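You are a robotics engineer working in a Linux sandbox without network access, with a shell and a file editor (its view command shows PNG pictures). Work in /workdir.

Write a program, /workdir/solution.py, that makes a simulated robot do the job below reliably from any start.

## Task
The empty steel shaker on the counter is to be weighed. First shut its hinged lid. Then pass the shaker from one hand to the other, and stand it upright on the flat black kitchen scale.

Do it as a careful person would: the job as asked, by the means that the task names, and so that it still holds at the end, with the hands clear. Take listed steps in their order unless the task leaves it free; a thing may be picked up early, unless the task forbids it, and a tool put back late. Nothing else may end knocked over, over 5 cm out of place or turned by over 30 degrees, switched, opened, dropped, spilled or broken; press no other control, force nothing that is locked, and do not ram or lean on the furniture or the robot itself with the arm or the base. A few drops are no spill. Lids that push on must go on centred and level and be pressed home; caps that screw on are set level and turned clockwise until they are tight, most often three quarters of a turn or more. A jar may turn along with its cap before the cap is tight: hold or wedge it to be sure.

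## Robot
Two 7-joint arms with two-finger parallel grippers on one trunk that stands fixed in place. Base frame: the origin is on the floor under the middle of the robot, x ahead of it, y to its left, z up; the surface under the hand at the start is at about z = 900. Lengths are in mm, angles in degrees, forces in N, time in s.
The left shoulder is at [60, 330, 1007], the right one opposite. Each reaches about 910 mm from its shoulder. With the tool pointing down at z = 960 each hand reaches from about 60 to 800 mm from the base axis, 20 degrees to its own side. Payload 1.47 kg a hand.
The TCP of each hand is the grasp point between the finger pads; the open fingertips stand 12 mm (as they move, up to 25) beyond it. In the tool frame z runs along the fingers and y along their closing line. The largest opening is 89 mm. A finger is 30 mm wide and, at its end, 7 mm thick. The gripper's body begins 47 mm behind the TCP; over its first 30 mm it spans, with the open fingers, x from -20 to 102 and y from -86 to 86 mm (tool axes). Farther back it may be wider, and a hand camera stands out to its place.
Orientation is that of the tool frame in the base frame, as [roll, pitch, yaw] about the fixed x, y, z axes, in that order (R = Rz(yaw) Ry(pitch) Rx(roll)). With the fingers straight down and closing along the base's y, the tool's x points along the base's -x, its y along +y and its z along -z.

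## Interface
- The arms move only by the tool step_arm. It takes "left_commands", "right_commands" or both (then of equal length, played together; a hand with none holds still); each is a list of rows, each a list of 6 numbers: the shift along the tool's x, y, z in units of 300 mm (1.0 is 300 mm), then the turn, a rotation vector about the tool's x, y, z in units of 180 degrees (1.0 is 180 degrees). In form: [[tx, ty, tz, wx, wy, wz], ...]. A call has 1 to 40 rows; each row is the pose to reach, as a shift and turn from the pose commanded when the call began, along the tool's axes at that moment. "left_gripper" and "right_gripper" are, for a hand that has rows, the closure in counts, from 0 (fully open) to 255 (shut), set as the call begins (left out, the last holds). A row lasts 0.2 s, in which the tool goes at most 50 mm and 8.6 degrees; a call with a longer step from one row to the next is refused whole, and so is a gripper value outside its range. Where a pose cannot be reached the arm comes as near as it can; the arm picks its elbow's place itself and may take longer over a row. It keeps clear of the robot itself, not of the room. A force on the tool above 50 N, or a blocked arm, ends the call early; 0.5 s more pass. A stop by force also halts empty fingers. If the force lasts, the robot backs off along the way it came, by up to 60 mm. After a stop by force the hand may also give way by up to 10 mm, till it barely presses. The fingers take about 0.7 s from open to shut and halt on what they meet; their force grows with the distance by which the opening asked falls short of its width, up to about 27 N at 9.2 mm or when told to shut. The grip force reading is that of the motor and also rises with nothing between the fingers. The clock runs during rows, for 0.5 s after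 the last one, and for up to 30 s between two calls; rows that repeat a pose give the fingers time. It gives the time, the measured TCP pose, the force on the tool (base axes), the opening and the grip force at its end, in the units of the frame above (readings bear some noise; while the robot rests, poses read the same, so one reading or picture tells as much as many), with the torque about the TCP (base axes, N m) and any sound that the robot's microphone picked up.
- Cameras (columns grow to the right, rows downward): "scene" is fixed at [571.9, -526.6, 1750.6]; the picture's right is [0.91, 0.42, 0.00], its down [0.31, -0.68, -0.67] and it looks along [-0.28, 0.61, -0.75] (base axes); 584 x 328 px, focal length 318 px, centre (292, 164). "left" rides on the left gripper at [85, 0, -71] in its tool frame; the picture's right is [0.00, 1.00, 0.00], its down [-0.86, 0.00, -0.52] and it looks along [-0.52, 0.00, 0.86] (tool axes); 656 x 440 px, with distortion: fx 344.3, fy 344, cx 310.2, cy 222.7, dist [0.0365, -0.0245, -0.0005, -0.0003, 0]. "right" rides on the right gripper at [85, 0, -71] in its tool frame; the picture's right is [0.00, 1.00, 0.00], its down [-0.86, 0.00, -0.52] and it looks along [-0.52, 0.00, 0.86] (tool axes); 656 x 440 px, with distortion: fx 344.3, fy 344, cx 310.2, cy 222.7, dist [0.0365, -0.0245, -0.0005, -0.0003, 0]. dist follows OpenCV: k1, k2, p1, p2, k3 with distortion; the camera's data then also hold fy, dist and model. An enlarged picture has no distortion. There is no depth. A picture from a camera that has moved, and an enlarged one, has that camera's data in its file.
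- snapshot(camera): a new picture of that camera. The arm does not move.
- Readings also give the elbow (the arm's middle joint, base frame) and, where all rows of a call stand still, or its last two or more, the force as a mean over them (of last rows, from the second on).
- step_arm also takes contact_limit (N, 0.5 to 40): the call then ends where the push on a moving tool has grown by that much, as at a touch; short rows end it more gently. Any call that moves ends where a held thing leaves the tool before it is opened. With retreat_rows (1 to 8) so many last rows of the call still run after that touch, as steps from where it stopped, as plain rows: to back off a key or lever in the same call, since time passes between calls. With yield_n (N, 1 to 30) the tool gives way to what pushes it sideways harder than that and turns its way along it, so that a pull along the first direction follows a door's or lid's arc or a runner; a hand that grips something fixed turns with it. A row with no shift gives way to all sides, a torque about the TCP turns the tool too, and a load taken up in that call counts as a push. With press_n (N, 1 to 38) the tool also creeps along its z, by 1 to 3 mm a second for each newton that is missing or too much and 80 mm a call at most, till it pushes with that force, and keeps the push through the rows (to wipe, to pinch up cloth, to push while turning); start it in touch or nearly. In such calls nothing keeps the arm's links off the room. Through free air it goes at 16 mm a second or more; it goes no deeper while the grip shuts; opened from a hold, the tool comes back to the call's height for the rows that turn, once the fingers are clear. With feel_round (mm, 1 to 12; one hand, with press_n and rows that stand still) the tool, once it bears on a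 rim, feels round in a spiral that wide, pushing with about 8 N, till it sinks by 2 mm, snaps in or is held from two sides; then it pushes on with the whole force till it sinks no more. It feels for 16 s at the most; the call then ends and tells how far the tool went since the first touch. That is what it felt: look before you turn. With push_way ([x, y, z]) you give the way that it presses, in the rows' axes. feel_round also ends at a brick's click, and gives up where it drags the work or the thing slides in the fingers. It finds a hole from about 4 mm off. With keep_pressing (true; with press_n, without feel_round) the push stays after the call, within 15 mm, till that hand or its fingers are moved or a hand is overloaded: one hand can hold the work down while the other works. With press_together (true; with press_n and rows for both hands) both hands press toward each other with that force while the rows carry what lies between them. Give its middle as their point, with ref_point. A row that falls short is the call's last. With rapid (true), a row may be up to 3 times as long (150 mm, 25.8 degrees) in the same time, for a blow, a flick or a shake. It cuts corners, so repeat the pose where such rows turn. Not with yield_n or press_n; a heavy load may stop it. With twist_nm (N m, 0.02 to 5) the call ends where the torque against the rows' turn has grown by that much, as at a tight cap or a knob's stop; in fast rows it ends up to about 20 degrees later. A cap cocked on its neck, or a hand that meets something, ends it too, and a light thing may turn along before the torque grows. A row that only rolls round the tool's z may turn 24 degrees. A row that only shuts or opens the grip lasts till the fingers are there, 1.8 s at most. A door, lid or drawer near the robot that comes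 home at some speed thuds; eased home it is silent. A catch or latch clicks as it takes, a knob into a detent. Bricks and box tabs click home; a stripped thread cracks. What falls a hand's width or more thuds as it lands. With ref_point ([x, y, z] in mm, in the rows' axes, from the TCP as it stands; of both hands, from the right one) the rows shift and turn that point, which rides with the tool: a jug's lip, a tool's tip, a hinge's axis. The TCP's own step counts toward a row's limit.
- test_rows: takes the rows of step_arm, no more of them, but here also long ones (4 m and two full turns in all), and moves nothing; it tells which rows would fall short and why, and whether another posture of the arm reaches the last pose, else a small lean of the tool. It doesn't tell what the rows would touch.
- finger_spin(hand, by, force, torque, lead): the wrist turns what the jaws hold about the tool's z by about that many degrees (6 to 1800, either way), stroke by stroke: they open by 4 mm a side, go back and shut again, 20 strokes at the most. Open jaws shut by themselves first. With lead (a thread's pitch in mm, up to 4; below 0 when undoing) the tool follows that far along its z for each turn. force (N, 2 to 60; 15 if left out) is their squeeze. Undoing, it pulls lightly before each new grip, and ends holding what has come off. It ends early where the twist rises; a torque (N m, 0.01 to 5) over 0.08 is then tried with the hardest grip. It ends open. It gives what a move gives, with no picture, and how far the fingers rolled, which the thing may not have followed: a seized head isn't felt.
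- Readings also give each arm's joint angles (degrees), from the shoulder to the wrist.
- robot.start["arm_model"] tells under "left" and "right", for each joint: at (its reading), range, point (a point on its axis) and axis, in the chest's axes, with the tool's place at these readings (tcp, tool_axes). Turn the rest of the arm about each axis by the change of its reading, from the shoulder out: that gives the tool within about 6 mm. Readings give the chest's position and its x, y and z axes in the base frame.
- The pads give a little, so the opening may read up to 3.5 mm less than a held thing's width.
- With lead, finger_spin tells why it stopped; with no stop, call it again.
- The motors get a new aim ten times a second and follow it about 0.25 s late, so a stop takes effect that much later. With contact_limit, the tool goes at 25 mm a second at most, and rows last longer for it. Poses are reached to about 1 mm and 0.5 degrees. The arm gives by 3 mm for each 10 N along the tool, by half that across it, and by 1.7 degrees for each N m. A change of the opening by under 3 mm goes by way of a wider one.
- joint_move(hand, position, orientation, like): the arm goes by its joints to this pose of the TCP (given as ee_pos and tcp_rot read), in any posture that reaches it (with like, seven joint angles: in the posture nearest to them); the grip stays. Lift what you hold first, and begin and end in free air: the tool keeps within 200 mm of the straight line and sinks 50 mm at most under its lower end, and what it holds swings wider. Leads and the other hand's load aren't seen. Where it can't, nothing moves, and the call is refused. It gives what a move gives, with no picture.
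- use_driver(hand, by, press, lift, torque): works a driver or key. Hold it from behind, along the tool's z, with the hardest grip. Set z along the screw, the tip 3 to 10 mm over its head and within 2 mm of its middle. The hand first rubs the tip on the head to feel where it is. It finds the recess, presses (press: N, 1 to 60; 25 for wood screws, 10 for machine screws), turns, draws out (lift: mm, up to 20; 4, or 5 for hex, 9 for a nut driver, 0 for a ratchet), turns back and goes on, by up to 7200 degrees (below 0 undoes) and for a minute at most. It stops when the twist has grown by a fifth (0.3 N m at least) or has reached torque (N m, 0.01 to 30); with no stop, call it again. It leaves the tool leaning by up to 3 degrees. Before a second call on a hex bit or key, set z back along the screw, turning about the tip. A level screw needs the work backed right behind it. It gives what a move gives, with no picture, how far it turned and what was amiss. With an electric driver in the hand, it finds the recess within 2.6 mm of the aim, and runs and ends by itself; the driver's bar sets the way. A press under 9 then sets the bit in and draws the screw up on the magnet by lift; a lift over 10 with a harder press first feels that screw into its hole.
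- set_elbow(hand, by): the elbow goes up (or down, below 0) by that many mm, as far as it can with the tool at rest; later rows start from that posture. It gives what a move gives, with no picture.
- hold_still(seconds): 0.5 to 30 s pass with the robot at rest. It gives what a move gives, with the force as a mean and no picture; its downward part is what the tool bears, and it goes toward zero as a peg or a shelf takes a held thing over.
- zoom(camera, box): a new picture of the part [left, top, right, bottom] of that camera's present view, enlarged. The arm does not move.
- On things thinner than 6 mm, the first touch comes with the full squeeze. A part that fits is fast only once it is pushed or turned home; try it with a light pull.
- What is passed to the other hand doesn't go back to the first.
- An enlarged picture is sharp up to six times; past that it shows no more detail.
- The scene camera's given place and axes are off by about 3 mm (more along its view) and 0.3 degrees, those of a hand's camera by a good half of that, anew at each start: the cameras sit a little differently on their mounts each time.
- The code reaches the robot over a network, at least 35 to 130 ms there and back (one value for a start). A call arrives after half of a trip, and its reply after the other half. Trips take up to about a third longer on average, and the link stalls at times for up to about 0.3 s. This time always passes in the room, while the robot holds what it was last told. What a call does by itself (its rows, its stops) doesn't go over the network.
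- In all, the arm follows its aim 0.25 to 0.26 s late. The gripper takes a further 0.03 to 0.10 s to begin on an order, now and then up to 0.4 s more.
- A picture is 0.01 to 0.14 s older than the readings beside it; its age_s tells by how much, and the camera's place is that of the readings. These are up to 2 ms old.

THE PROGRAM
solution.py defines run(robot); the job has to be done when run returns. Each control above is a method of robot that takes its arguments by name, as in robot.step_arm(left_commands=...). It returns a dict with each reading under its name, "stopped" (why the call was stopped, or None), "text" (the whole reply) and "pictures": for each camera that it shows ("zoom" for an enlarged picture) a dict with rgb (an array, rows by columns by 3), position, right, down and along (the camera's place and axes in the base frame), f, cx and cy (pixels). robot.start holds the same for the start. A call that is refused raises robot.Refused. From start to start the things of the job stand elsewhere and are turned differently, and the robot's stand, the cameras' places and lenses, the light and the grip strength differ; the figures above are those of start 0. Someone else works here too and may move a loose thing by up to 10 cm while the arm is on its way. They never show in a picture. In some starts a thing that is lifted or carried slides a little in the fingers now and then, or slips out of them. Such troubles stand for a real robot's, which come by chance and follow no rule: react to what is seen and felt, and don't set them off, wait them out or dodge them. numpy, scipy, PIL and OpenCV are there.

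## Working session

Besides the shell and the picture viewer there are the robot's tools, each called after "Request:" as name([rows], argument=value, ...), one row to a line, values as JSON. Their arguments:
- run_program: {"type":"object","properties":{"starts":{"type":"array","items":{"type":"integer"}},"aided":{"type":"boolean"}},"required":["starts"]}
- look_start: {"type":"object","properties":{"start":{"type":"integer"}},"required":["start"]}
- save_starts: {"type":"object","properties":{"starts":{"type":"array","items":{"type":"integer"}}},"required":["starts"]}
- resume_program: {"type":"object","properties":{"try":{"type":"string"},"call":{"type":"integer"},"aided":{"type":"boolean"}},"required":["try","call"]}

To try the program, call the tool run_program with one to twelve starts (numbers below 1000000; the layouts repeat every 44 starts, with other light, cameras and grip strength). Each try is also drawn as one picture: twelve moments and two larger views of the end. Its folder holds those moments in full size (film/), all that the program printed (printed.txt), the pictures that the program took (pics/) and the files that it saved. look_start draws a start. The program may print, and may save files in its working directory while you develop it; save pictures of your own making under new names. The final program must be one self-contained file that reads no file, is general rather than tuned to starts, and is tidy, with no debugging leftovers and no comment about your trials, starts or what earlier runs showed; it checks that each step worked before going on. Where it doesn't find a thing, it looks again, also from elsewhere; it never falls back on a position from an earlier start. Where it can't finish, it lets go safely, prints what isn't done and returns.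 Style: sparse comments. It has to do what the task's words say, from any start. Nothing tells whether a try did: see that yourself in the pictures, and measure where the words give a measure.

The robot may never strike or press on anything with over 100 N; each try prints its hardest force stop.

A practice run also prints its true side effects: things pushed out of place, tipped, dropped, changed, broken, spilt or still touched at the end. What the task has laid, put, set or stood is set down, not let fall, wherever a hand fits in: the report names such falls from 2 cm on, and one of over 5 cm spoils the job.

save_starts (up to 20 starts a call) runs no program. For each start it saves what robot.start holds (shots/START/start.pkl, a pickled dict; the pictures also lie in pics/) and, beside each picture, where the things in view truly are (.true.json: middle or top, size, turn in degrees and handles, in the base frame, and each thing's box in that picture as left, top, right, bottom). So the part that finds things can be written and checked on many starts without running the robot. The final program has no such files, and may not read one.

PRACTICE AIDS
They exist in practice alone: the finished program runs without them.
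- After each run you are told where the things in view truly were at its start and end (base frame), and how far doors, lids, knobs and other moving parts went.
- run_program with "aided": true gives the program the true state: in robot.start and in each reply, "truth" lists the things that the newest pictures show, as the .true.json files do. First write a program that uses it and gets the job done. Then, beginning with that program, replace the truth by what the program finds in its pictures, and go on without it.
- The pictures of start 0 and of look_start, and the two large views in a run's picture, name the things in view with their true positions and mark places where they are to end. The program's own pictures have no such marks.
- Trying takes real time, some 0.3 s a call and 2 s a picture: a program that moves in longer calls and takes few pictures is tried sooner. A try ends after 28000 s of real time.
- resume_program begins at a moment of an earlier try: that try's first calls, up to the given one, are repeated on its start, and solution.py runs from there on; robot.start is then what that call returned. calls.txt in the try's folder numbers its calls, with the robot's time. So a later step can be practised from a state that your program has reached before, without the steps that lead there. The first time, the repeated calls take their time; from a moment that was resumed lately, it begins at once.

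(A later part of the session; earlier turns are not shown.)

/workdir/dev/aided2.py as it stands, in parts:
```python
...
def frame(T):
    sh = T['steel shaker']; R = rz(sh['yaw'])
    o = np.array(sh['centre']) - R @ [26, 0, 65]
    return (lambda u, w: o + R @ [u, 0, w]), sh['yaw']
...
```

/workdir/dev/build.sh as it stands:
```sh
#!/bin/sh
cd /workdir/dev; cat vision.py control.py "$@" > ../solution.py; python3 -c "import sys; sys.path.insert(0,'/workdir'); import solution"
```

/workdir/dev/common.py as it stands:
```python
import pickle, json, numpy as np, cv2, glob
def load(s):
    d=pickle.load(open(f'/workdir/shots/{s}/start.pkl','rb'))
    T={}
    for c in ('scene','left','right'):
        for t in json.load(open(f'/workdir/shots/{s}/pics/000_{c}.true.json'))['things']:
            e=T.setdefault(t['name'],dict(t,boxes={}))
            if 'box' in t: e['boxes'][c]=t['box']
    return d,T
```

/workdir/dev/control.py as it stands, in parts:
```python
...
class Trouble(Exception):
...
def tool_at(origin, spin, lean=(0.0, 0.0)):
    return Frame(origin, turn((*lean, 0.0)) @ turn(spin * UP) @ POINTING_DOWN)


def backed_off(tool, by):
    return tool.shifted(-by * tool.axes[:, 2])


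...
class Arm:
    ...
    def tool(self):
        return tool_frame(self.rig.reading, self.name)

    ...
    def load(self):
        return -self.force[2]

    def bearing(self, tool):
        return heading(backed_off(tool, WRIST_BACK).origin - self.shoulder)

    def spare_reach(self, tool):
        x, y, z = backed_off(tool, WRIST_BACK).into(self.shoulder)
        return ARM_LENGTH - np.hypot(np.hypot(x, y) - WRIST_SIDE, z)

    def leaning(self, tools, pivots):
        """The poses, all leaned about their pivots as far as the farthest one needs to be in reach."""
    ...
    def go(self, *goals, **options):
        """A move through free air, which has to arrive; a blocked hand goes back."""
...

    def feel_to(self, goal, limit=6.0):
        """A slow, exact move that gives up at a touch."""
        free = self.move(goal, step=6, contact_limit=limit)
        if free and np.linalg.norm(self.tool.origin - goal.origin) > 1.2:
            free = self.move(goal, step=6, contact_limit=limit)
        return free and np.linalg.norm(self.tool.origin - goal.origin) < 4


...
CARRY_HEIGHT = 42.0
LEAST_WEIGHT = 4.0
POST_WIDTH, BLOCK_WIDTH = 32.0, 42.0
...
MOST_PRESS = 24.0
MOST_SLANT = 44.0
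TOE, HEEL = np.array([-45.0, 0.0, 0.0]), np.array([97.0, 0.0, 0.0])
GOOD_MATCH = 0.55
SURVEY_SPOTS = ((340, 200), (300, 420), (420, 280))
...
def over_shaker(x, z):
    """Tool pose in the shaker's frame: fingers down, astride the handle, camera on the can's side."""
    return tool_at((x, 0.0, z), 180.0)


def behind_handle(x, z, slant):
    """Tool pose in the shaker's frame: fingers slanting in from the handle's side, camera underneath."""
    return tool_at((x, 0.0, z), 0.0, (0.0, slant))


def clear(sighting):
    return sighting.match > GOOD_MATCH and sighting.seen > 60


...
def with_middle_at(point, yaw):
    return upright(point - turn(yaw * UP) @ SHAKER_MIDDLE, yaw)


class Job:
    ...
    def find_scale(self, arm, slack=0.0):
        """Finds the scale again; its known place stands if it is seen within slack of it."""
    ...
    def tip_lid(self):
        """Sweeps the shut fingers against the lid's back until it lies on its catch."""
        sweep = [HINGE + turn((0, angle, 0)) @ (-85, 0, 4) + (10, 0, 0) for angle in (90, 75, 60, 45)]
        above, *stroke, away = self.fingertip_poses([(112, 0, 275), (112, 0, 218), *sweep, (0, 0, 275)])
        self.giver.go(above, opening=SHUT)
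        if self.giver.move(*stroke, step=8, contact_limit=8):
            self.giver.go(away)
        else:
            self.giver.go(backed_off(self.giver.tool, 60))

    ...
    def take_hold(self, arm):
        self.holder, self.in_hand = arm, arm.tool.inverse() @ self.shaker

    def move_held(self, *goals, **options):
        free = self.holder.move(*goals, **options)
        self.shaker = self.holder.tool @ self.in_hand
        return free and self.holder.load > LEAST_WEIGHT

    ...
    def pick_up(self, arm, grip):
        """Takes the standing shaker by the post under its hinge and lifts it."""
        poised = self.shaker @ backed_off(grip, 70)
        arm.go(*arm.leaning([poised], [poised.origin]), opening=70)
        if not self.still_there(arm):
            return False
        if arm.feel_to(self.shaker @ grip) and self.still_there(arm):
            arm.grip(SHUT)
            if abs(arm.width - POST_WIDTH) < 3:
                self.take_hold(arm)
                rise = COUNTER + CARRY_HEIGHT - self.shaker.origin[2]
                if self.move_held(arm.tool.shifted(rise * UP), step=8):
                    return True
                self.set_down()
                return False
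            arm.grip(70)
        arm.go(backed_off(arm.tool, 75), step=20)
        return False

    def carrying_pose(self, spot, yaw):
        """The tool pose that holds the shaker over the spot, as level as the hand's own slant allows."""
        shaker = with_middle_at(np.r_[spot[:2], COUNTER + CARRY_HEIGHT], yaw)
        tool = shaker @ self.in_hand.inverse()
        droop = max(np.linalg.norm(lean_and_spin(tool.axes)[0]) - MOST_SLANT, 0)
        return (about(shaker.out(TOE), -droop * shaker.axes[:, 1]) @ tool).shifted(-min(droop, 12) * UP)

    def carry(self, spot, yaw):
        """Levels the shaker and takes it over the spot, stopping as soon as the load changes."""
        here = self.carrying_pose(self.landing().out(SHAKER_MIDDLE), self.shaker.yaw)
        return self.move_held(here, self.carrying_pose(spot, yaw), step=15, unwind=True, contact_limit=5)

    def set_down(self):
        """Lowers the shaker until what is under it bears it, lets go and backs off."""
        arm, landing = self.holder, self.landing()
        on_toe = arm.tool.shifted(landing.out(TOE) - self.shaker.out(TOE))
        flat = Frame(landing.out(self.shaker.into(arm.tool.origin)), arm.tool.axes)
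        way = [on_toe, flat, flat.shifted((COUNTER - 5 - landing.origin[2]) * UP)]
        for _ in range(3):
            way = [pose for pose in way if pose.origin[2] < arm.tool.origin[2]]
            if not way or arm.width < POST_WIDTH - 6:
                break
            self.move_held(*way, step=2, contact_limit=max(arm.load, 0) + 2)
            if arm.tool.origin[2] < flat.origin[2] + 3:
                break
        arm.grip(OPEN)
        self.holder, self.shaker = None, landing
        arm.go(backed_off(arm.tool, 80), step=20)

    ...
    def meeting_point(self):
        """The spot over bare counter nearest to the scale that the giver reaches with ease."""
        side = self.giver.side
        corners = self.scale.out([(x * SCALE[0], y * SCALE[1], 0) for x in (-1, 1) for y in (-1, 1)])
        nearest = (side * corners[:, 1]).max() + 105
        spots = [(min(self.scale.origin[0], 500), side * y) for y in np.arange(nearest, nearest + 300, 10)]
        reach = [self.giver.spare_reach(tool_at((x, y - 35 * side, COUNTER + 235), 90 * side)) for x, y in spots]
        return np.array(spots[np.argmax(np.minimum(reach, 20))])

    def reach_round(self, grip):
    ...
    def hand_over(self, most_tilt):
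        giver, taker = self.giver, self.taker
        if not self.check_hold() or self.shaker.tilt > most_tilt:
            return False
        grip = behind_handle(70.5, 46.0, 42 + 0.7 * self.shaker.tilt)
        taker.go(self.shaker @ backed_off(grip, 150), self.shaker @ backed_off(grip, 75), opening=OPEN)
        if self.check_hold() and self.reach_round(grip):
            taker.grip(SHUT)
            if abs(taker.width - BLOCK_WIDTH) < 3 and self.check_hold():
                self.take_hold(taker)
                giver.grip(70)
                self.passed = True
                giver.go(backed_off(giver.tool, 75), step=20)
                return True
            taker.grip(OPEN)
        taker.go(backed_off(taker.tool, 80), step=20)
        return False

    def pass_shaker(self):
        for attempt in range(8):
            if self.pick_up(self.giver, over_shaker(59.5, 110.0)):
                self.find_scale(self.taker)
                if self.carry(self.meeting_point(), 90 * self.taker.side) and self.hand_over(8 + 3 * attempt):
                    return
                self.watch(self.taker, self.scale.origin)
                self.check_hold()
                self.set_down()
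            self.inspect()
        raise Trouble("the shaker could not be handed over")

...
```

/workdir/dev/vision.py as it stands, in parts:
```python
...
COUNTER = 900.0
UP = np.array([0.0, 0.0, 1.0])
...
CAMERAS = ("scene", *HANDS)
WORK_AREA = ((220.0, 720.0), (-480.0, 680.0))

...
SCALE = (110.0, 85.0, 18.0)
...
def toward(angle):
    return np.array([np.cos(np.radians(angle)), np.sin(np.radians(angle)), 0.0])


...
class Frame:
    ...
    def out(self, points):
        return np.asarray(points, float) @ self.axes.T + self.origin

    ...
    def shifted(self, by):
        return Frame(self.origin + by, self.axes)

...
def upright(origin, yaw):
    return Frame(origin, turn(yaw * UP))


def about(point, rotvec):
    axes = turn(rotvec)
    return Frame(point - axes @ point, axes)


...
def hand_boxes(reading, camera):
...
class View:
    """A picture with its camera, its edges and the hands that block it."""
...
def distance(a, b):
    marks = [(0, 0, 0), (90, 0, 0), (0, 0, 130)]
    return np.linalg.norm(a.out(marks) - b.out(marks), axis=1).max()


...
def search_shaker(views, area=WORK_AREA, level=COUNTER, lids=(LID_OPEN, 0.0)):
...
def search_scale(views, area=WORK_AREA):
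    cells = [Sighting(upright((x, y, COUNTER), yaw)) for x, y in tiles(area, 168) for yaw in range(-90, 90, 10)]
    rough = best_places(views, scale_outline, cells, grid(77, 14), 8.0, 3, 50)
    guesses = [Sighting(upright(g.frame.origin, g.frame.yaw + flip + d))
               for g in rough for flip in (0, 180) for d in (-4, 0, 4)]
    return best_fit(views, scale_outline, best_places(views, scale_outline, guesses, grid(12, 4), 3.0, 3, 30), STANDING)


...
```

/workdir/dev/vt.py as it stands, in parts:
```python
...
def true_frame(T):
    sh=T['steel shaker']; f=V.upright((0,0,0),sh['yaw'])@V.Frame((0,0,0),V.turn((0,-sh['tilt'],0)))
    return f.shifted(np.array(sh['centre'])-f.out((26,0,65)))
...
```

View /workdir/dev/top_views.jpg

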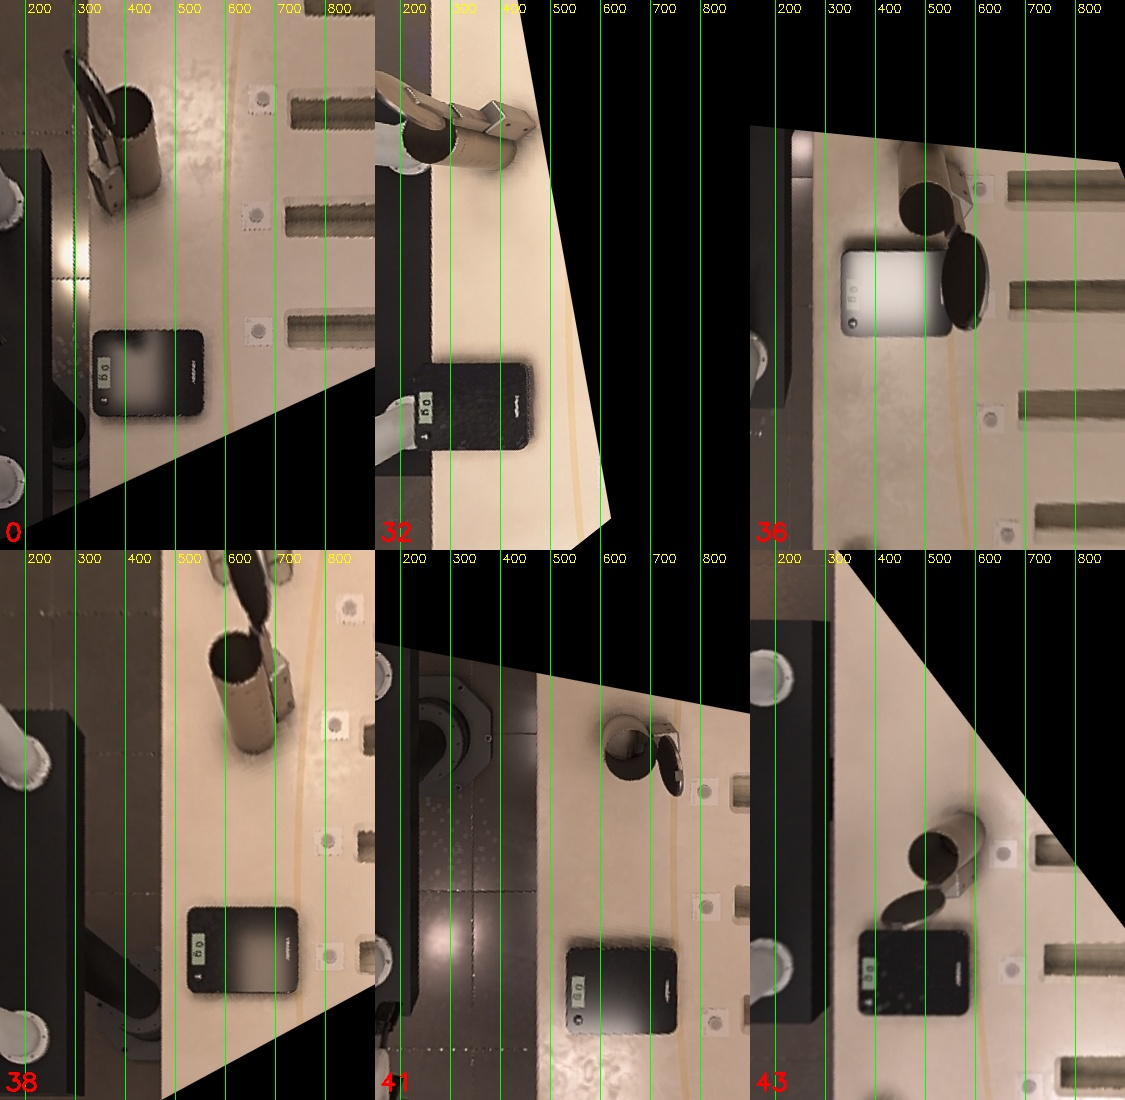

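```bash
cd /workdir/dev; python3 - <<'E'
import re
s=open('control.py').read()
def rep(a,b,n=1):
    global s
    assert s.count(a)==n,(a,s.count(a))
    s=s.replace(a,b)

rep('''    def feel_to(self, goal, limit=6.0):''','''    def back_off(self, by):
        goal = backed_off(self.tool, by)
        self.go(*self.leaning([goal], [goal.origin]), step=20)

    def feel_to(self, goal, limit=6.0):''')
rep('''            self.giver.go(backed_off(self.giver.tool, 60))''','''            self.giver.back_off(60)''')
rep('''        arm.go(backed_off(arm.tool, 75), step=20)''','''        arm.back_off(75)''')
rep('''        arm.go(backed_off(arm.tool, 80), step=20)''','''        arm.back_off(80)''')
rep('''                giver.go(backed_off(giver.tool, 75), step=20)''','''                giver.back_off(75)''')
rep('''        taker.go(backed_off(taker.tool, 80), step=20)''','''        taker.back_off(80)''')

rep('''def clear(sighting):''','''def on_post(sideways=0.0, slant=0.0):
    """Tool pose in the shaker's frame: pads on the post, fingers and camera clear of the can at any lean."""
    return tool_at((59.5 + abs(slant) / 3, 0.0, 110 + abs(slant) / 8), 180.0 * (slant > -6), (sideways, slant))


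def squared(shaker, tool):
    """The shaker's pose once the pads lie flat on its handle."""
    across, closing = shaker.axes[:, 1], tool.axes[:, 1]
    return about(tool.origin, np.degrees(np.cross(across, closing)) * np.sign(across @ closing)) @ shaker


def clear(sighting):''')

rep('''        return free and self.holder.load > LEAST_WEIGHT''',
    '''        return free and self.holder.load > LEAST_WEIGHT and distance(self.holder.tool, goals[-1]) < 20''')

rep('''        arm.go(*arm.leaning([poised], [poised.origin]), opening=70)''',
    '''        arm.go(*arm.leaning([poised], [poised.origin]), unwind=True, opening=70)''')
rep('''            if abs(arm.width - POST_WIDTH) < 3:
                self.take_hold(arm)
                rise = COUNTER + CARRY_HEIGHT - self.shaker.origin[2]
''','''            held = squared(self.shaker, arm.tool)
            if -3 < arm.width - POST_WIDTH < 3 + held.tilt:
                rise = COUNTER + CARRY_HEIGHT - self.shaker.origin[2]
                self.shaker = held
                self.take_hold(arm)
''')

rep('''        """The spot over bare counter nearest to the scale that the giver reaches with ease."""
        side = self.giver.side
        corners = self.scale.out([(x * SCALE[0], y * SCALE[1], 0) for x in (-1, 1) for y in (-1, 1)])
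        nearest = (side * corners[:, 1]).max() + 105
        spots = [(min(self.scale.origin[0], 500), side * y) for y in np.arange(nearest, nearest + 300, 10)]
        reach = [self.giver.spare_reach(tool_at((x, y - 35 * side, COUNTER + 235), 90 * side)) for x, y in spots]
        return np.array(spots[np.argmax(np.minimum(reach, 20))])
''','''        """The nearest spot beside the scale, on the same strip of counter, that the giver reaches with ease."""
        side = self.giver.side
        corners = self.scale.out([(x * SCALE[0], y * SCALE[1], 0) for x in (-1, 1) for y in (-1, 1)])
        nearest = (side * corners[:, 1]).max() + 105
        ahead = np.clip(EASY_REACH, corners[:, 0].min() + 55, self.scale.origin[0])
        spots = [(ahead, side * y) for y in np.arange(nearest, nearest + 400, 10)]
        reach = [self.giver.spare_reach(tool_at((x, y - 35 * side, COUNTER + 235), 90 * side)) for x, y in spots]
        return np.array(spots[np.argmax(np.minimum(reach, 0))])

    def needed_lean(self):
        """The least lean, along the handle rather than across it, at which the giver can lift the shaker."""
        lifted = self.shaker.shifted(CARRY_HEIGHT * UP)
        leans = [(sideways, slant) for sideways in range(-20, 21, 2) for slant in range(-30, 31, 2)]
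        for lean in sorted(leans, key=lambda lean: np.hypot(2 * lean[0], lean[1])):
            if self.giver.spare_reach(lifted @ on_post(*lean)) > (5 if any(lean) else -8):
                return lean
        raise Trouble("the shaker stands out of reach")
''')

rep('''            if self.pick_up(self.giver, over_shaker(59.5, 110.0)):
                self.find_scale(self.taker)
                if self.carry(self.meeting_point(), 90 * self.taker.side) and self.hand_over(8 + 3 * attempt):
                    return
''','''            lean = self.needed_lean()
            if self.pick_up(self.giver, on_post(*lean)):
                self.find_scale(self.taker)
                spot = self.meeting_point()
                if any(lean):
                    # A leaned hand only brings the shaker nearer, to be taken again from straight above.
                    self.move_held(self.carrying_pose(spot, self.shaker.yaw), step=15, contact_limit=5)
                elif self.carry(spot, 90 * self.taker.side) and self.hand_over(8 + 3 * attempt):
                    return
''')
rep('''MOST_SLANT = 44.0
''','''MOST_SLANT = 44.0
EASY_REACH = 550.0
''')
open('control.py','w').write(s)
v=open('vision.py').read()
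v=v.replace("WORK_AREA = ((220.0, 720.0), (-480.0, 680.0))","WORK_AREA = ((220.0, 820.0), (-480.0, 680.0))")
open('vision.py','w').write(v)
E
./build.sh debug.py
python3 - <<'E'
import sys; sys.path.insert(0,'/workdir'); sys.path.insert(0,'/workdir/dev')
import solution as S, numpy as np, time
from common import load
from vt import true_frame
class R: pass
for s in range(44):
    d,T=load(s); r=R(); r.start=d; j=S.Job(r); j.giver,j.taker=j.arms
    f=true_frame(T); j.shaker=S.Frame(f.origin,f.axes); j.scale=S.upright(np.array(T['kitchen scale pan']['top'])-S.PAN,0)
    m=j.meeting_point(); sh=S.with_middle_at(np.r_[m,942],-90); g=S.behind_handle(70.5,46,42)
    low=S.with_middle_at(np.r_[m,900],-90)
    print(s,T['steel shaker']['centre'][:2],int(f.yaw),j.scale.origin[:2],'meet',m.round(),j.needed_lean(),'taker',[int(j.taker.spare_reach(sh@S.backed_off(g,b))) for b in (0,75,150)],int(j.taker.spare_reach(sh@S.behind_handle(71,112,35))))
for p,y in (((705,193),30),((705,193),-100),((770,250),0),((770,250),90),((770,250),180),((640,-80),-87),((640,-80),-125)):
    j.shaker=S.with_middle_at(np.r_[p,900.],y); t=time.time()
    try: print(p,y,j.needed_lean(),round(time.time()-t,2))
    except S.Trouble as e: print(p,y,e)
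E
```

```text
0 [405.0, 233.0] -136 [ 442. -150.] meet [442.  40.] (0, 0) taker [260, 249, 225] 212
1 [502.0, 344.0] 105 [ 473. -150.] meet [473.  40.] (0, 0) taker [233, 223, 200] 188
2 [530.0, 245.0] 98 [440. -34.] meet [440. 156.] (0, 0) taker [207, 212, 203] 161
3 [503.0, 307.0] 53 [490.  38.] meet [490. 228.] (0, 0) taker [127, 138, 137] 85
4 [449.0, 164.0] -9 [ 490. -143.] meet [490.  47.] (0, 0) taker [216, 207, 186] 172
5 [431.0, 278.0] 42 [ 490. -169.] meet [490.  21.] (0, 0) taker [224, 212, 187] 180
6 [483.0, 231.0] 174 [ 490. -223.] meet [490. -23.] (0, 0) taker [234, 217, 187] 191
7 [430.0, 175.0] -175 [ 490. -275.] meet [490. -25.] (0, 0) taker [235, 217, 187] 191
8 [383.0, 385.0] 74 [440.  53.] meet [440. 243.] (0, 0) taker [152, 166, 167] 109
9 [452.0, 81.0] 149 [540. -95.] meet [540.  95.] (0, 0) taker [154, 152, 138] 114
10 [346.0, 30.0] 109 [ 440. -261.] meet [440. -71.] (0, 0) taker [286, 260, 221] 239
11 [516.0, 512.0] -56 [440.  18.] meet [440. 208.] (0, 0) taker [175, 185, 183] 131
12 [395.0, -33.0] -55 [ 440. -266.] meet [440. -76.] (0, 0) taker [287, 259, 220] 240
13 [467.0, 115.0] 138 [ 404. -150.] meet [404.  40.] (0, 0) taker [292, 280, 254] 241
14 [514.0, 416.0] -176 [540. -74.] meet [540. 116.] (0, 0) taker [146, 146, 134] 106
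15 [545.0, 279.0] -165 [ 585. -150.] meet [550.  60.] (0, 0) taker [158, 152, 134] 118
16 [430.0, 95.0] 130 [ 407. -150.] meet [407.  40.] (0, 0) taker [289, 278, 252] 238
17 [409.0, 394.0] 31 [440.  71.] meet [440. 261.] (0, 0) taker [140, 155, 158] 97
18 [506.0, 285.0] 94 [490. -57.] meet [490. 133.] (0, 0) taker [180, 182, 171] 137
19 [364.0, 425.0] -72 [440.  69.] meet [440. 259.] (0, 0) taker [141, 156, 159] 98
20 [451.0, 144.0] 5 [ 468. -100.] meet [468.  90.] (0, 0) taker [218, 214, 198] 173
21 [590.0, 116.0] -13 [ 540. -261.] meet [540.  39.] (0, 0) taker [174, 165, 145] 133
22 [471.0, 34.0] 147 [ 490. -313.] meet [490. -23.] (0, 0) taker [234, 217, 187] 191
23 [441.0, 157.0] 42 [ 490. -188.] meet [490.   2.] (0, 0) taker [229, 214, 188] 185
24 [512.0, 53.0] -65 [ 540. -209.] meet [540.  41.] (0, 0) taker [173, 165, 145] 133
25 [549.0, 386.0] 69 [490. -49.] meet [490. 141.] (0, 0) taker [176, 178, 168] 133
26 [511.0, 44.0] -106 [ 533. -150.] meet [533.  40.] (0, 0) taker [180, 171, 151] 139
27 [510.0, 329.0] 72 [ 490. -182.] meet [490.   8.] (0, 0) taker [227, 214, 188] 184
28 [499.0, 208.0] 46 [ 440. -239.] meet [440. -49.] (0, 0) taker [284, 260, 224] 237
29 [423.0, 221.0] -33 [ 490. -245.] meet [490. -25.] (0, 0) taker [235, 217, 187] 191
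30 [341.0, 483.0] -7 [440.  87.] meet [440. 277.] (0, 0) taker [129, 145, 150] 86
31 [337.0, 31.0] -53 [ 440. -348.] meet [440. -68.] (0, 0) taker [286, 260, 221] 239
32 [418.0, 320.0] 39 [ 367. -200.] meet [367. -10.] (0, 0) taker [339, 318, 281] 284
33 [484.0, 211.0] -36 [ 490. -261.] meet [490. -21.] (0, 0) taker [234, 216, 187] 190
34 [388.0, -90.0] -66 [ 490. -325.] meet [490. -25.] (0, 0) taker [235, 217, 187] 192
35 [498.0, 266.0] 27 [490. -26.] meet [490. 164.] (0, 0) taker [164, 169, 161] 121
36 [508.0, 278.0] -35 [440.  29.] meet [440. 219.] (0, 0) taker [168, 180, 178] 124
37 [553.0, 249.0] 53 [ 540. -162.] meet [540.  38.] (0, 0) taker [174, 165, 145] 134
38 [677.0, 252.0] 43 [ 640. -206.] meet [585. 114.] (-2, -4) taker [107, 107, 96] 70
39 [387.0, 233.0] 127 [ 490. -255.] meet [490. -25.] (0, 0) taker [235, 217, 187] 191
40 [424.0, 120.0] -4 [490. -41.] meet [490. 149.] (0, 0) taker [172, 175, 166] 129
41 [671.0, 232.0] 5 [ 640. -268.] meet [585. 122.] (0, -6) taker [104, 105, 94] 66
42 [334.0, -12.0] -1 [ 440. -353.] meet [440. -73.] (0, 0) taker [286, 259, 220] 239
43 [582.0, 4.0] -87 [ 490. -241.] meet [490. -21.] (0, 0) taker [234, 217, 187] 190
(705, 193) 30 (0, -16) 0.0
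(705, 193) -100 (6, -8) 0.0
(770, 250) 0 (0, -28) 0.01
(770, 250) 90 (-16, 12) 0.01
(770, 250) 180 (0, 10) 0.0
(640, -80) -87 (6, -28) 0.01
(640, -80) -125 (16, -14) 0.01
```

```bash
cd /workdir/dev; cat > vt_all.py <<'E'
from vt import *
import os
def chk(s):
    d,T=load(s); t=time.time()
    views=[V.View(p,V.hand_boxes(d,c)) for c,p in d['pictures'].items()]
    a=V.search_shaker(views); b=V.search_scale(views)
    return s,V.distance(a.frame,true_frame(T)),a.match,np.linalg.norm(b.frame.out(V.PAN)-T['kitchen scale pan']['top']),b.match,time.time()-t
if __name__=='__main__':
    from multiprocessing import Pool
    with Pool(2) as p: R=np.array(p.map(chk,sorted(int(x) for x in os.listdir('/workdir/shots'))))
    np.set_printoptions(suppress=True,precision=2)
    print(len(R),'max',R.max(0),'min',R.min(0)); print(R[(R[:,1]>9)|(R[:,3]>7)|(R[:,2]<.68)|(R[:,4]<.68)])
E
OMP_NUM_THREADS=1 OPENBLAS_NUM_THREADS=1 timeout 570 python3 vt_all.py
```

```text
84 max [440030.        6.5       0.88      6.08      0.94      7.86] min [0.   0.22 0.63 0.2  0.61 5.37]
[[    7.       0.22     0.79     2.12     0.63     6.34]
 [   31.       1.26     0.83     0.6      0.64     6.16]
 [   33.       2.82     0.81     2.14     0.61     6.27]
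 [44030.       6.45     0.63     2.87     0.64     5.65]
 [44031.       0.5      0.77     1.23     0.67     6.86]]
```

Request:
run_program(starts=[38,41], aided=true)

```text
start 38: the program ran to its end; ended at 130 s after 75 calls; force stops 0; side effects: none; picture: runs/022_start38/film.png
truly, at the start (base frame, mm): shaker lid middle [701.0, 276.0, 1088.0], turned to 100.0 degrees (shut 0.0, open 100.0); steel shaker middle [677.0, 252.0, 965.0], turned 43.0 degrees; kitchen scale pan top [658.0, -206.0, 918.0], turned -90.0 degrees
truly, at the end (base frame, mm): shaker lid middle [658.0, -187.0, 1045.0], turned to -0.0 degrees (shut 0.0, open 100.0); steel shaker middle [658.0, -206.0, 983.0], turned -90.0 degrees; kitchen scale tare button middle [554.0, -261.0, 919.0], slid to -0.0 (shut 0.0, open 2.0); kitchen scale middle [640.0, -206.0, 909.0], turned -90.0 degrees; lane two send button middle [821.0, 252.0, 902.0], slid to -0.0 (shut 0.0, open 2.0); lane three send button middle [807.0, 20.0, 902.0], slid to -0.0 (shut 0.0, open 2.0); lane five send button middle [829.0, -444.0, 902.0], slid to -0.0 (shut 0.0, open 2.0); lane four send button middle [811.0, -212.0, 902.0], slid to -0.0 (shut 0.0, open 2.0)
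truly, parts that move: shaker lid turns from 0 (shut) to 100 (open) degrees: 100 at the start, -0 to 100 on the way, -0 at the end; kitchen scale tare button slides from 0 (shut) to 2 (open) mm: -0 at the start, -0 to -0 on the way, -0 at the end; lane five send button slides from 0 (shut) to 2 (open) mm: -0 at the start, -0 to -0 on the way, -0 at the end; lane four send button slides from 0 (shut) to 2 (open) mm: -0 at the start, -0 to -0 on the way, -0 at the end; lane two send button slides from 0 (shut) to 2 (open) mm: -0 at the start, -0 to -0 on the way, -0 at the end; lane three send button slides from 0 (shut) to 2 (open) mm: -0 at the start, -0 to -0 on the way, -0 at the end; lane one send button slides from 0 (shut) to 2 (open) mm: -0 at the start, -0 to -0 on the way, -0 at the end; lane six send button slides from 0 (shut) to 2 (open) mm: -0 at the start, -0 to -0 on the way, -0 at the end
Done: the lid is shut, and the shaker has changed hands and stands on the scale.

start 41: the program ran to its end; ended at 164 s after 86 calls; force stops 0; side effects: none; picture: runs/022_start41/film.png
truly, at the start (base frame, mm): shaker lid middle [705.0, 235.0, 1088.0], turned to 100.0 degrees (shut 0.0, open 100.0); steel shaker middle [671.0, 232.0, 965.0], turned 5.0 degrees; kitchen scale pan top [658.0, -268.0, 918.0], turned -90.0 degrees
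truly, at the end (base frame, mm): shaker lid middle [656.0, -251.0, 1045.0], turned to -0.0 degrees (shut 0.0, open 100.0); steel shaker middle [656.0, -271.0, 983.0], turned -90.0 degrees; kitchen scale tare button middle [554.0, -323.0, 919.0], slid to -0.0 (shut 0.0, open 2.0); kitchen scale middle [640.0, -268.0, 909.0], turned -90.0 degrees; sponge middle [570.0, -660.0, 916.0]; lane three send button middle [807.0, 120.0, 902.0], slid to -0.0 (shut 0.0, open 2.0); lane five send button middle [829.0, -344.0, 902.0], slid to -0.0 (shut 0.0, open 2.0); lane two send button middle [821.0, 352.0, 902.0], slid to -0.0 (shut 0.0, open 2.0); lane six send button middle [863.0, -577.0, 902.0], slid to -0.0 (shut 0.0, open 2.0); lane four send button middle [811.0, -112.0, 902.0], slid to -0.0 (shut 0.0, open 2.0)
truly, parts that move: shaker lid turns from 0 (shut) to 100 (open) degrees: 100 at the start, -0 to 100 on the way, -0 at the end; kitchen scale tare button slides from 0 (shut) to 2 (open) mm: -0 at the start, -0 to -0 on the way, -0 at the end; lane five send button slides from 0 (shut) to 2 (open) mm: -0 at the start, -0 to -0 on the way, -0 at the end; lane six send button slides from 0 (shut) to 2 (open) mm: -0 at the start, -0 to -0 on the way, -0 at the end; lane three send button slides from 0 (shut) to 2 (open) mm: -0 at the start, -0 to -0 on the way, -0 at the end; lane two send button slides from 0 (shut) to 2 (open) mm: -0 at the start, -0 to -0 on the way, -0 at the end; lane four send button slides from 0 (shut) to 2 (open) mm: -0 at the start, -0 to -0 on the way, -0 at the end; lane one send button slides from 0 (shut) to 2 (open) mm: -0 at the start, -0 to -0 on the way, -0 at the end
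Done: the lid is shut, and the shaker has changed hands and stands on the scale.
```

```bash
cd /workdir; for s in 38 41; do echo == $s; awk '/pick_up/{f=1} f' runs/022_start$s/log.txt | awk '/watch<place/{exit} 1' | sed 's/the force on the tool changed by as much as was a//' | cut -c1-170; done
cat > dev/force_lean.py <<'E'

_needed = Job.needed_lean
_todo = [(0, -16), (6, -8), (0, -28), (-16, 12), (16, -14), (0, 24)]
def _forced(self):
    away = self.shaker.axes.T @ toward(self.giver.bearing(self.shaker @ on_post()))
    if _todo:
        a, b = _todo.pop(0)
        return (abs(a) * np.sign(away[1]), b)
    return _needed(self)
Job.needed_lean = _forced
E
dev/build.sh force_lean.py debug.py
```

```text
== 38
31 56.7 pick_up<pass_shaker l [698 275 1079] [-138 1 -8] F[-0 0 1] T0.05 w70.1/0 [36 39 -56 60 32 87 -148] 
    > still_there<pick_up refine 1 [678.0 258.6 900.0] yaw 39.4 tilt 0.0 lid 0 m 0.14/100 ERR[-48.8 -45.7 0.0] -14.6 true tilt 0 lid -0.0
33 58.6 inspect<pass_shaker l [638 231 1135] [-138 -1 -6] F[-1 -0 -0] T0.02 w88.8/0 [48 30 -61 64 28 93 -142] 
    > find_shaker<inspect search_shaker 1 [675.9 340.6 900.0] yaw 55.6 tilt 0.0 lid 0 m 0.85/226 ERR[1.2 1.3 0.0] 0.6 true tilt 0 lid -0.0
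35 60.5 inspect<pass_shaker l [643 311 1132] [-124 -0 -6] F[-0 -0 -0] T0.04 w88.8/0 [42 31 -64 64 30 94 -138] 
    > find_shaker<inspect search_shaker 1 [676.8 340.3 900.0] yaw 53.4 tilt 0.0 lid 0 m 0.86/231 ERR[1.5 -0.8 0.0] -1.6 true tilt 0 lid -0.0
37 62.4 pick_up<pass_shaker l [696 367 1080] [-127 0 -8] F[0 0 -0] T0.03 w70.1/0 [29 38 -58 61 35 88 -146] 
    > still_there<pick_up refine 1 [677.1 341.0 900.0] yaw 53.5 tilt 0.0 lid 0 m 0.97/105 ERR[2.2 -0.7 0.0] -1.5 true tilt 0 lid -0.0
39 66.2 pick_up<pass_shaker l [699 369 1009] [-126 0 -0] F[0 0 0] T0.02 w70.1/0 [25 46 -56 58 37 91 -146] 
40 67.4 pick_up<pass_shaker l [697 368 1011] [-126 -0 -0] F[0 -0 -0] T0.02 w70.1/0 [25 46 -56 58 37 91 -146] 
    > still_there<pick_up refine 1 [676.9 341.4 900.0] yaw 55.1 tilt 0.0 lid 0 m 0.97/74 ERR[2.5 0.7 0.0] 0.1 true tilt 0 lid -0.0
42 68.7 pick_up<pass_shaker l [697 368 1011] [-126 -0 -0] F[0 -1 3] T0.20 w31.8/28 [25 46 -56 58 37 91 -146] 
43 71.6 pick_up<pass_shaker l [697 368 1054] [-126 0 0] F[-0 0 -10] T0.24 w31.8/28 [18 47 -53 45 36 100 -143] 
    > find_scale<pass_shaker scale 1 [657.9 -205.7 918.0] yaw -0.2 tilt 0.0 lid 0 m 0.94/164 ERR[-0.1 0.3 0.0]
45 85.6 carry<pass_shaker l [584 83 1055] [90 -0 -0] F[-0 -1 -10] T0.16 w31.8/28 [72 55 -95 71 58 104 86] 
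    > check_hold<hand_over track_shaker 2 [584.7 110.1 939.7] yaw -89.6 tilt 4.6 lid 0 m 0.85/281 ERR[1.5 0.7 -1.0] 0.4 true tilt 7 lid -0.0
48 89.7 hand_over<pass_shaker r [585 20 1045] [-90 41 0] F[0 0 0] T0.01 w88.4/0 [19 17 4 92 42 60 94] 
    > check_hold<hand_over track_shaker 2 [584.5 108.3 939.8] yaw -89.7 tilt 5.4 lid 0 m 0.93/238 ERR[2.1 0.3 0.3] 0.3 true tilt 7 lid -0.0
51 93.9 reach_round<hand_over r [585 69 991] [-89 40 0] F[-0 0 0] T0.02 w88.4/0 [23 24 6 92 43 52 94] 
52 95.1 reach_round<hand_over r [585 67 990] [-90 39 0] F[-1 -1 0] T0.03 w88.4/0 [23 24 6 92 42 52 95] 
    > check_hold<reach_round track_shaker 2 [584.3 106.3 939.8] yaw -89.8 tilt 6.4 lid 0 m 0.88/171 ERR[1.8 0.1 0.9] 0.2 true tilt 7 lid -0.0
55 97.1 hand_over<pass_shaker r [585 68 990] [-90 39 0] F[-0 -1 -0] T0.04 w41.9/28 [23 24 6 92 42 52 95] 
    > check_hold<hand_over track_shaker 2 [584.2 109.2 939.5] yaw -89.7 tilt 5.2 lid 0 m 0.95/128 ERR[1.5 -1.1 0.0] 0.3 true tilt 7 lid -0.0
58 98.7 hand_over<pass_shaker l [584 83 1054] [90 -0 -0] F[0 -0 0] T0.02 w69.6/0 [72 55 -95 71 58 104 86] 
59 100.5 hand_over<pass_shaker l [584 83 1128] [90 -1 -2] F[-0 0 0] T0.02 w69.6/0 [64 49 -92 56 56 111 91] 
== 41
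31 61.9 pick_up<pass_shaker l [701 238 1081] [8 0 -10] F[-1 0 0] T0.03 w70.0/0 [41 39 -58 61 34 85 1] 
    > still_there<pick_up refine 1 [671.1 232.2 900.0] yaw 6.2 tilt 0.0 lid 0 m 0.80/318 ERR[0.1 0.9 0.0] 1.2 true tilt 0 lid -0.0
33 65.8 pick_up<pass_shaker l [705 234 1010] [6 0 -6] F[-0 1 -0] T0.02 w70.0/0 [41 44 -57 65 36 82 -2] 
34 67.0 pick_up<pass_shaker l [707 236 1010] [6 1 -6] F[0 0 0] T0.03 w70.0/0 [41 44 -57 65 36 82 -2] 
    > still_there<pick_up refine 1 [671.2 232.2 900.0] yaw 5.6 tilt 0.0 lid 0 m 0.83/191 ERR[0.2 0.5 0.0] 0.6 true tilt 0 lid -0.0
36 68.3 pick_up<pass_shaker l [707 236 1010] [6 1 -6] F[2 -1 -1] T0.16 w32.3/22 [41 44 -57 65 36 82 -2] 
37 71.3 pick_up<pass_shaker l [707 237 1053] [6 1 -6] F[1 -0 -11] T0.20 w32.3/21 [36 44 -56 55 35 89 -0] 
    > find_scale<pass_shaker scale 1 [658.5 -268.4 918.0] yaw -0.1 tilt 0.0 lid 0 m 0.92/164 ERR[0.5 -0.4 0.0]
39 77.8 pass_shaker<work l [621 126 1054] [6 1 -6] F[-1 -0 -10] T0.17 w32.3/22 [65 33 -63 77 28 81 10] 
40 79.0 watch<pass_shaker r [581 -449 1192] [-89 8 -6] F[0 -1 -1] T0.03 w88.8/0 [-5 16 -17 61 14 101 71] 
    > check_hold<pass_shaker track_shaker 2 [602.1 123.9 935.4] yaw 6.1 tilt 12.0 lid 0 m 0.74/263 ERR[-1.3 -0.5 -0.7] 0.1 true tilt 10 lid -0.0
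43 86.2 set_down<pass_shaker l [646 130 1012] [6 0 -6] F[2 0 -4] T0.05 w32.3/22 [60 38 -61 77 32 78 8] STOP  
44 88.1 set_down<pass_shaker l [647 129 1012] [6 0 -6] F[-1 1 0] T0.04 w89.0/0 [60 38 -61 77 32 78 8] 
45 90.1 set_down<pass_shaker l [638 129 1093] [6 0 -6] F[-0 0 0] T0.05 w89.0/0 [55 36 -59 63 30 90 11] 
46 96.3 inspect<pass_shaker l [568 119 1135] [-174 0 -0] F[-0 -0 -0] T0.02 w89.0/0 [46 21 -33 66 11 97 -158] 
    > find_shaker<inspect search_shaker 1 [609.5 126.5 900.0] yaw 8.5 tilt 0.0 lid 0 m 0.88/233 ERR[0.6 2.9 0.0] 2.5 true tilt 0 lid -0.0
48 98.2 pick_up<pass_shaker l [642 133 1079] [-171 -1 -4] F[1 0 1] T0.02 w70.2/0 [39 30 -32 63 16 87 -160] 
    > still_there<pick_up refine 1 [610.9 125.8 900.0] yaw 7.2 tilt 0.0 lid 0 m 0.97/97 ERR[2.0 1.4 0.0] 1.2 true tilt 0 lid -0.0
50 102.1 pick_up<pass_shaker l [644 128 1010] [-173 -0 -0] F[-0 -0 -0] T0.01 w70.2/0 [40 33 -32 69 17 82 -163] 
51 103.3 pick_up<pass_shaker l [644 131 1010] [-173 -0 0] F[1 -0 0] T0.03 w70.2/0 [39 33 -32 69 17 83 -163] 
    > still_there<pick_up refine 1 [611.1 125.4 900.0] yaw 6.5 tilt 0.0 lid 0 m 0.95/74 ERR[2.1 0.5 0.0] 0.5 true tilt 0 lid -0.0
53 104.6 pick_up<pass_shaker l [644 130 1010] [-173 -0 0] F[0 -1 0] T0.13 w32.0/21 [39 33 -32 68 17 83 -163] 
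54 106.8 pick_up<pass_shaker l [646 131 1051] [-173 0 0] F[1 1 -10] T0.21 w32.0/22 [37 35 -31 59 17 90 -162] 
    > find_scale<pass_shaker scale 1 [658.3 -268.3 918.0] yaw -0.1 tilt 0.0 lid 0 m 0.90/164 ERR[0.3 -0.3 0.0]
56 115.6 carry<pass_shaker l [585 89 1053] [90 0 0] F[0 0 -10] T0.20 w32.0/22 [72 43 -78 73 42 95 91] 
    > check_hold<hand_over track_shaker 2 [584.0 120.1 941.3] yaw -90.2 tilt 2.8 lid 0 m 0.87/238 ERR[0.1 -0.9 0.5] -0.2 true tilt 4 lid -0.0
59 120.1 hand_over<pass_shaker r [583 30 1045] [-90 41 0] F[-1 -1 0] T0.04 w88.8/0 [20 18 4 92 43 59 95] 
    > check_hold<hand_over track_shaker 2 [584.5 117.7 941.6] yaw -90.1 tilt 4.1 lid 0 m 0.94/242 ERR[0.7 -0.4 1.4] -0.1 true tilt 4 lid -0.0
62 124.4 reach_round<hand_over r [586 75 992] [-90 40 -0] F[-1 -0 0] T0.02 w88.8/0 [24 24 6 91 42 52 95] 
63 125.6 reach_round<hand_over r [585 75 991] [-90 40 -0] F[0 0 -0] T0.03 w88.8/0 [24 24 6 91 42 52 96] 
    > check_hold<reach_round track_shaker 2 [585.0 117.3 941.4] yaw -90.0 tilt 4.2 lid 0 m 0.91/176 ERR[0.9 0.1 1.3] -0.0 true tilt 4 lid -0.0
66 127.8 hand_over<pass_shaker r [585 75 990] [-90 40 0] F[2 0 0] T0.08 w41.9/22 [24 24 6 91 42 52 96] 
    > check_hold<hand_over track_shaker 2 [585.1 119.4 941.0] yaw -89.9 tilt 3.5 lid 0 m 0.88/129 ERR[0.1 0.2 0.0] 0.1 true tilt 5 lid -0.0
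69 129.7 hand_over<pass_shaker l [585 89 1053] [90 0 0] F[0 -0 -0] T0.02 w69.8/0 [72 43 -78 73 42 95 91] 
70 131.5 hand_over<pass_shaker l [586 87 1128] [90 -1 -3] F[0 -1 1] T0.06 w69.8/0 [68 40 -79 62 42 101 94] 
```

Request:
run_program(starts=[3,18], aided=true)

```text
start 3: the program ran to its end; ended at 331 s after 183 calls; force stops 0; side effects: none; picture: runs/023_start3/film.png
truly, at the start (base frame, mm): shaker lid middle [523.0, 335.0, 1088.0], turned to 100.0 degrees (shut 0.0, open 100.0); steel shaker middle [503.0, 307.0, 965.0], turned 54.0 degrees; kitchen scale pan top [508.0, 38.0, 918.0], turned -90.0 degrees; kitchen scale tare button middle [404.0, -17.0, 919.0], slid to -0.0 (shut 0.0, open 2.0); kitchen scale middle [490.0, 38.0, 909.0], turned -90.0 degrees
truly, at the end (base frame, mm): shaker lid middle [508.0, 58.0, 1045.0], turned to -0.0 degrees (shut 0.0, open 100.0); steel shaker middle [508.0, 38.0, 983.0], turned -90.0 degrees; kitchen scale pan top [508.0, 38.0, 918.0], turned -90.0 degrees; kitchen scale tare button middle [404.0, -17.0, 919.0], slid to -0.0 (shut 0.0, open 2.0); kitchen scale middle [490.0, 38.0, 909.0], turned -90.0 degrees; lane three send button middle [657.0, 220.0, 902.0], slid to -0.0 (shut 0.0, open 2.0); lane two send button middle [671.0, 452.0, 902.0], slid to -0.0 (shut 0.0, open 2.0); lane five send button middle [679.0, -244.0, 902.0], slid to -0.0 (shut 0.0, open 2.0); lane four send button middle [661.0, -12.0, 902.0], slid to -0.0 (shut 0.0, open 2.0)
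truly, parts that move: shaker lid turns from 0 (shut) to 100 (open) degrees: 100 at the start, -0 to 100 on the way, -0 at the end; kitchen scale tare button slides from 0 (shut) to 2 (open) mm: -0 at the start, -0 to -0 on the way, -0 at the end; lane five send button slides from 0 (shut) to 2 (open) mm: -0 at the start, -0 to -0 on the way, -0 at the end; lane four send button slides from 0 (shut) to 2 (open) mm: -0 at the start, -0 to -0 on the way, -0 at the end; lane three send button slides from 0 (shut) to 2 (open) mm: -0 at the start, -0 to -0 on the way, -0 at the end; lane two send button slides from 0 (shut) to 2 (open) mm: -0 at the start, -0 to -0 on the way, -0 at the end; lane one send button slides from 0 (shut) to 2 (open) mm: -0 at the start, -0 to -0 on the way, -0 at the end
Done: the lid is shut, and the shaker has changed hands and stands on the scale.

start 18: the program ran to its end; ended at 314 s after 164 calls; force stops 0; side effects: none; picture: runs/023_start18/film.png
truly, at the start (base frame, mm): shaker lid middle [503.0, 319.0, 1088.0], turned to 100.0 degrees (shut 0.0, open 100.0); steel shaker middle [506.0, 285.0, 965.0], turned 94.0 degrees; kitchen scale pan top [508.0, -57.0, 918.0], turned -90.0 degrees; kitchen scale tare button middle [404.0, -112.0, 919.0], slid to -0.0 (shut 0.0, open 2.0); kitchen scale middle [490.0, -57.0, 909.0], turned -90.0 degrees
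truly, at the end (base frame, mm): shaker lid middle [509.0, -36.0, 1045.0], turned to -0.0 degrees (shut 0.0, open 100.0); steel shaker middle [509.0, -55.0, 983.0], turned -90.0 degrees; kitchen scale tare button middle [404.0, -112.0, 919.0], slid to -0.0 (shut 0.0, open 2.0); kitchen scale middle [490.0, -57.0, 909.0], turned -90.0 degrees; lane three send button middle [657.0, 120.0, 902.0], slid to -0.0 (shut 0.0, open 2.0); lane two send button middle [671.0, 352.0, 902.0], slid to -0.0 (shut 0.0, open 2.0); lane five send button middle [679.0, -344.0, 902.0], slid to -0.0 (shut 0.0, open 2.0); lane four send button middle [661.0, -112.0, 902.0], slid to -0.0 (shut 0.0, open 2.0)
truly, parts that move: shaker lid turns from 0 (shut) to 100 (open) degrees: 100 at the start, -0 to 100 on the way, -0 at the end; kitchen scale tare button slides from 0 (shut) to 2 (open) mm: -0 at the start, -0 to -0 on the way, -0 at the end; lane five send button slides from 0 (shut) to 2 (open) mm: -0 at the start, -0 to -0 on the way, -0 at the end; lane four send button slides from 0 (shut) to 2 (open) mm: -0 at the start, -0 to -0 on the way, -0 at the end; lane two send button slides from 0 (shut) to 2 (open) mm: -0 at the start, -0 to -0 on the way, -0 at the end; lane three send button slides from 0 (shut) to 2 (open) mm: -0 at the start, -0 to -0 on the way, -0 at the end; lane one send button slides from 0 (shut) to 2 (open) mm: -0 at the start, -0 to -0 on the way, -0 at the end
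Done: the lid is shut, and the shaker has changed hands and stands on the scale.
```

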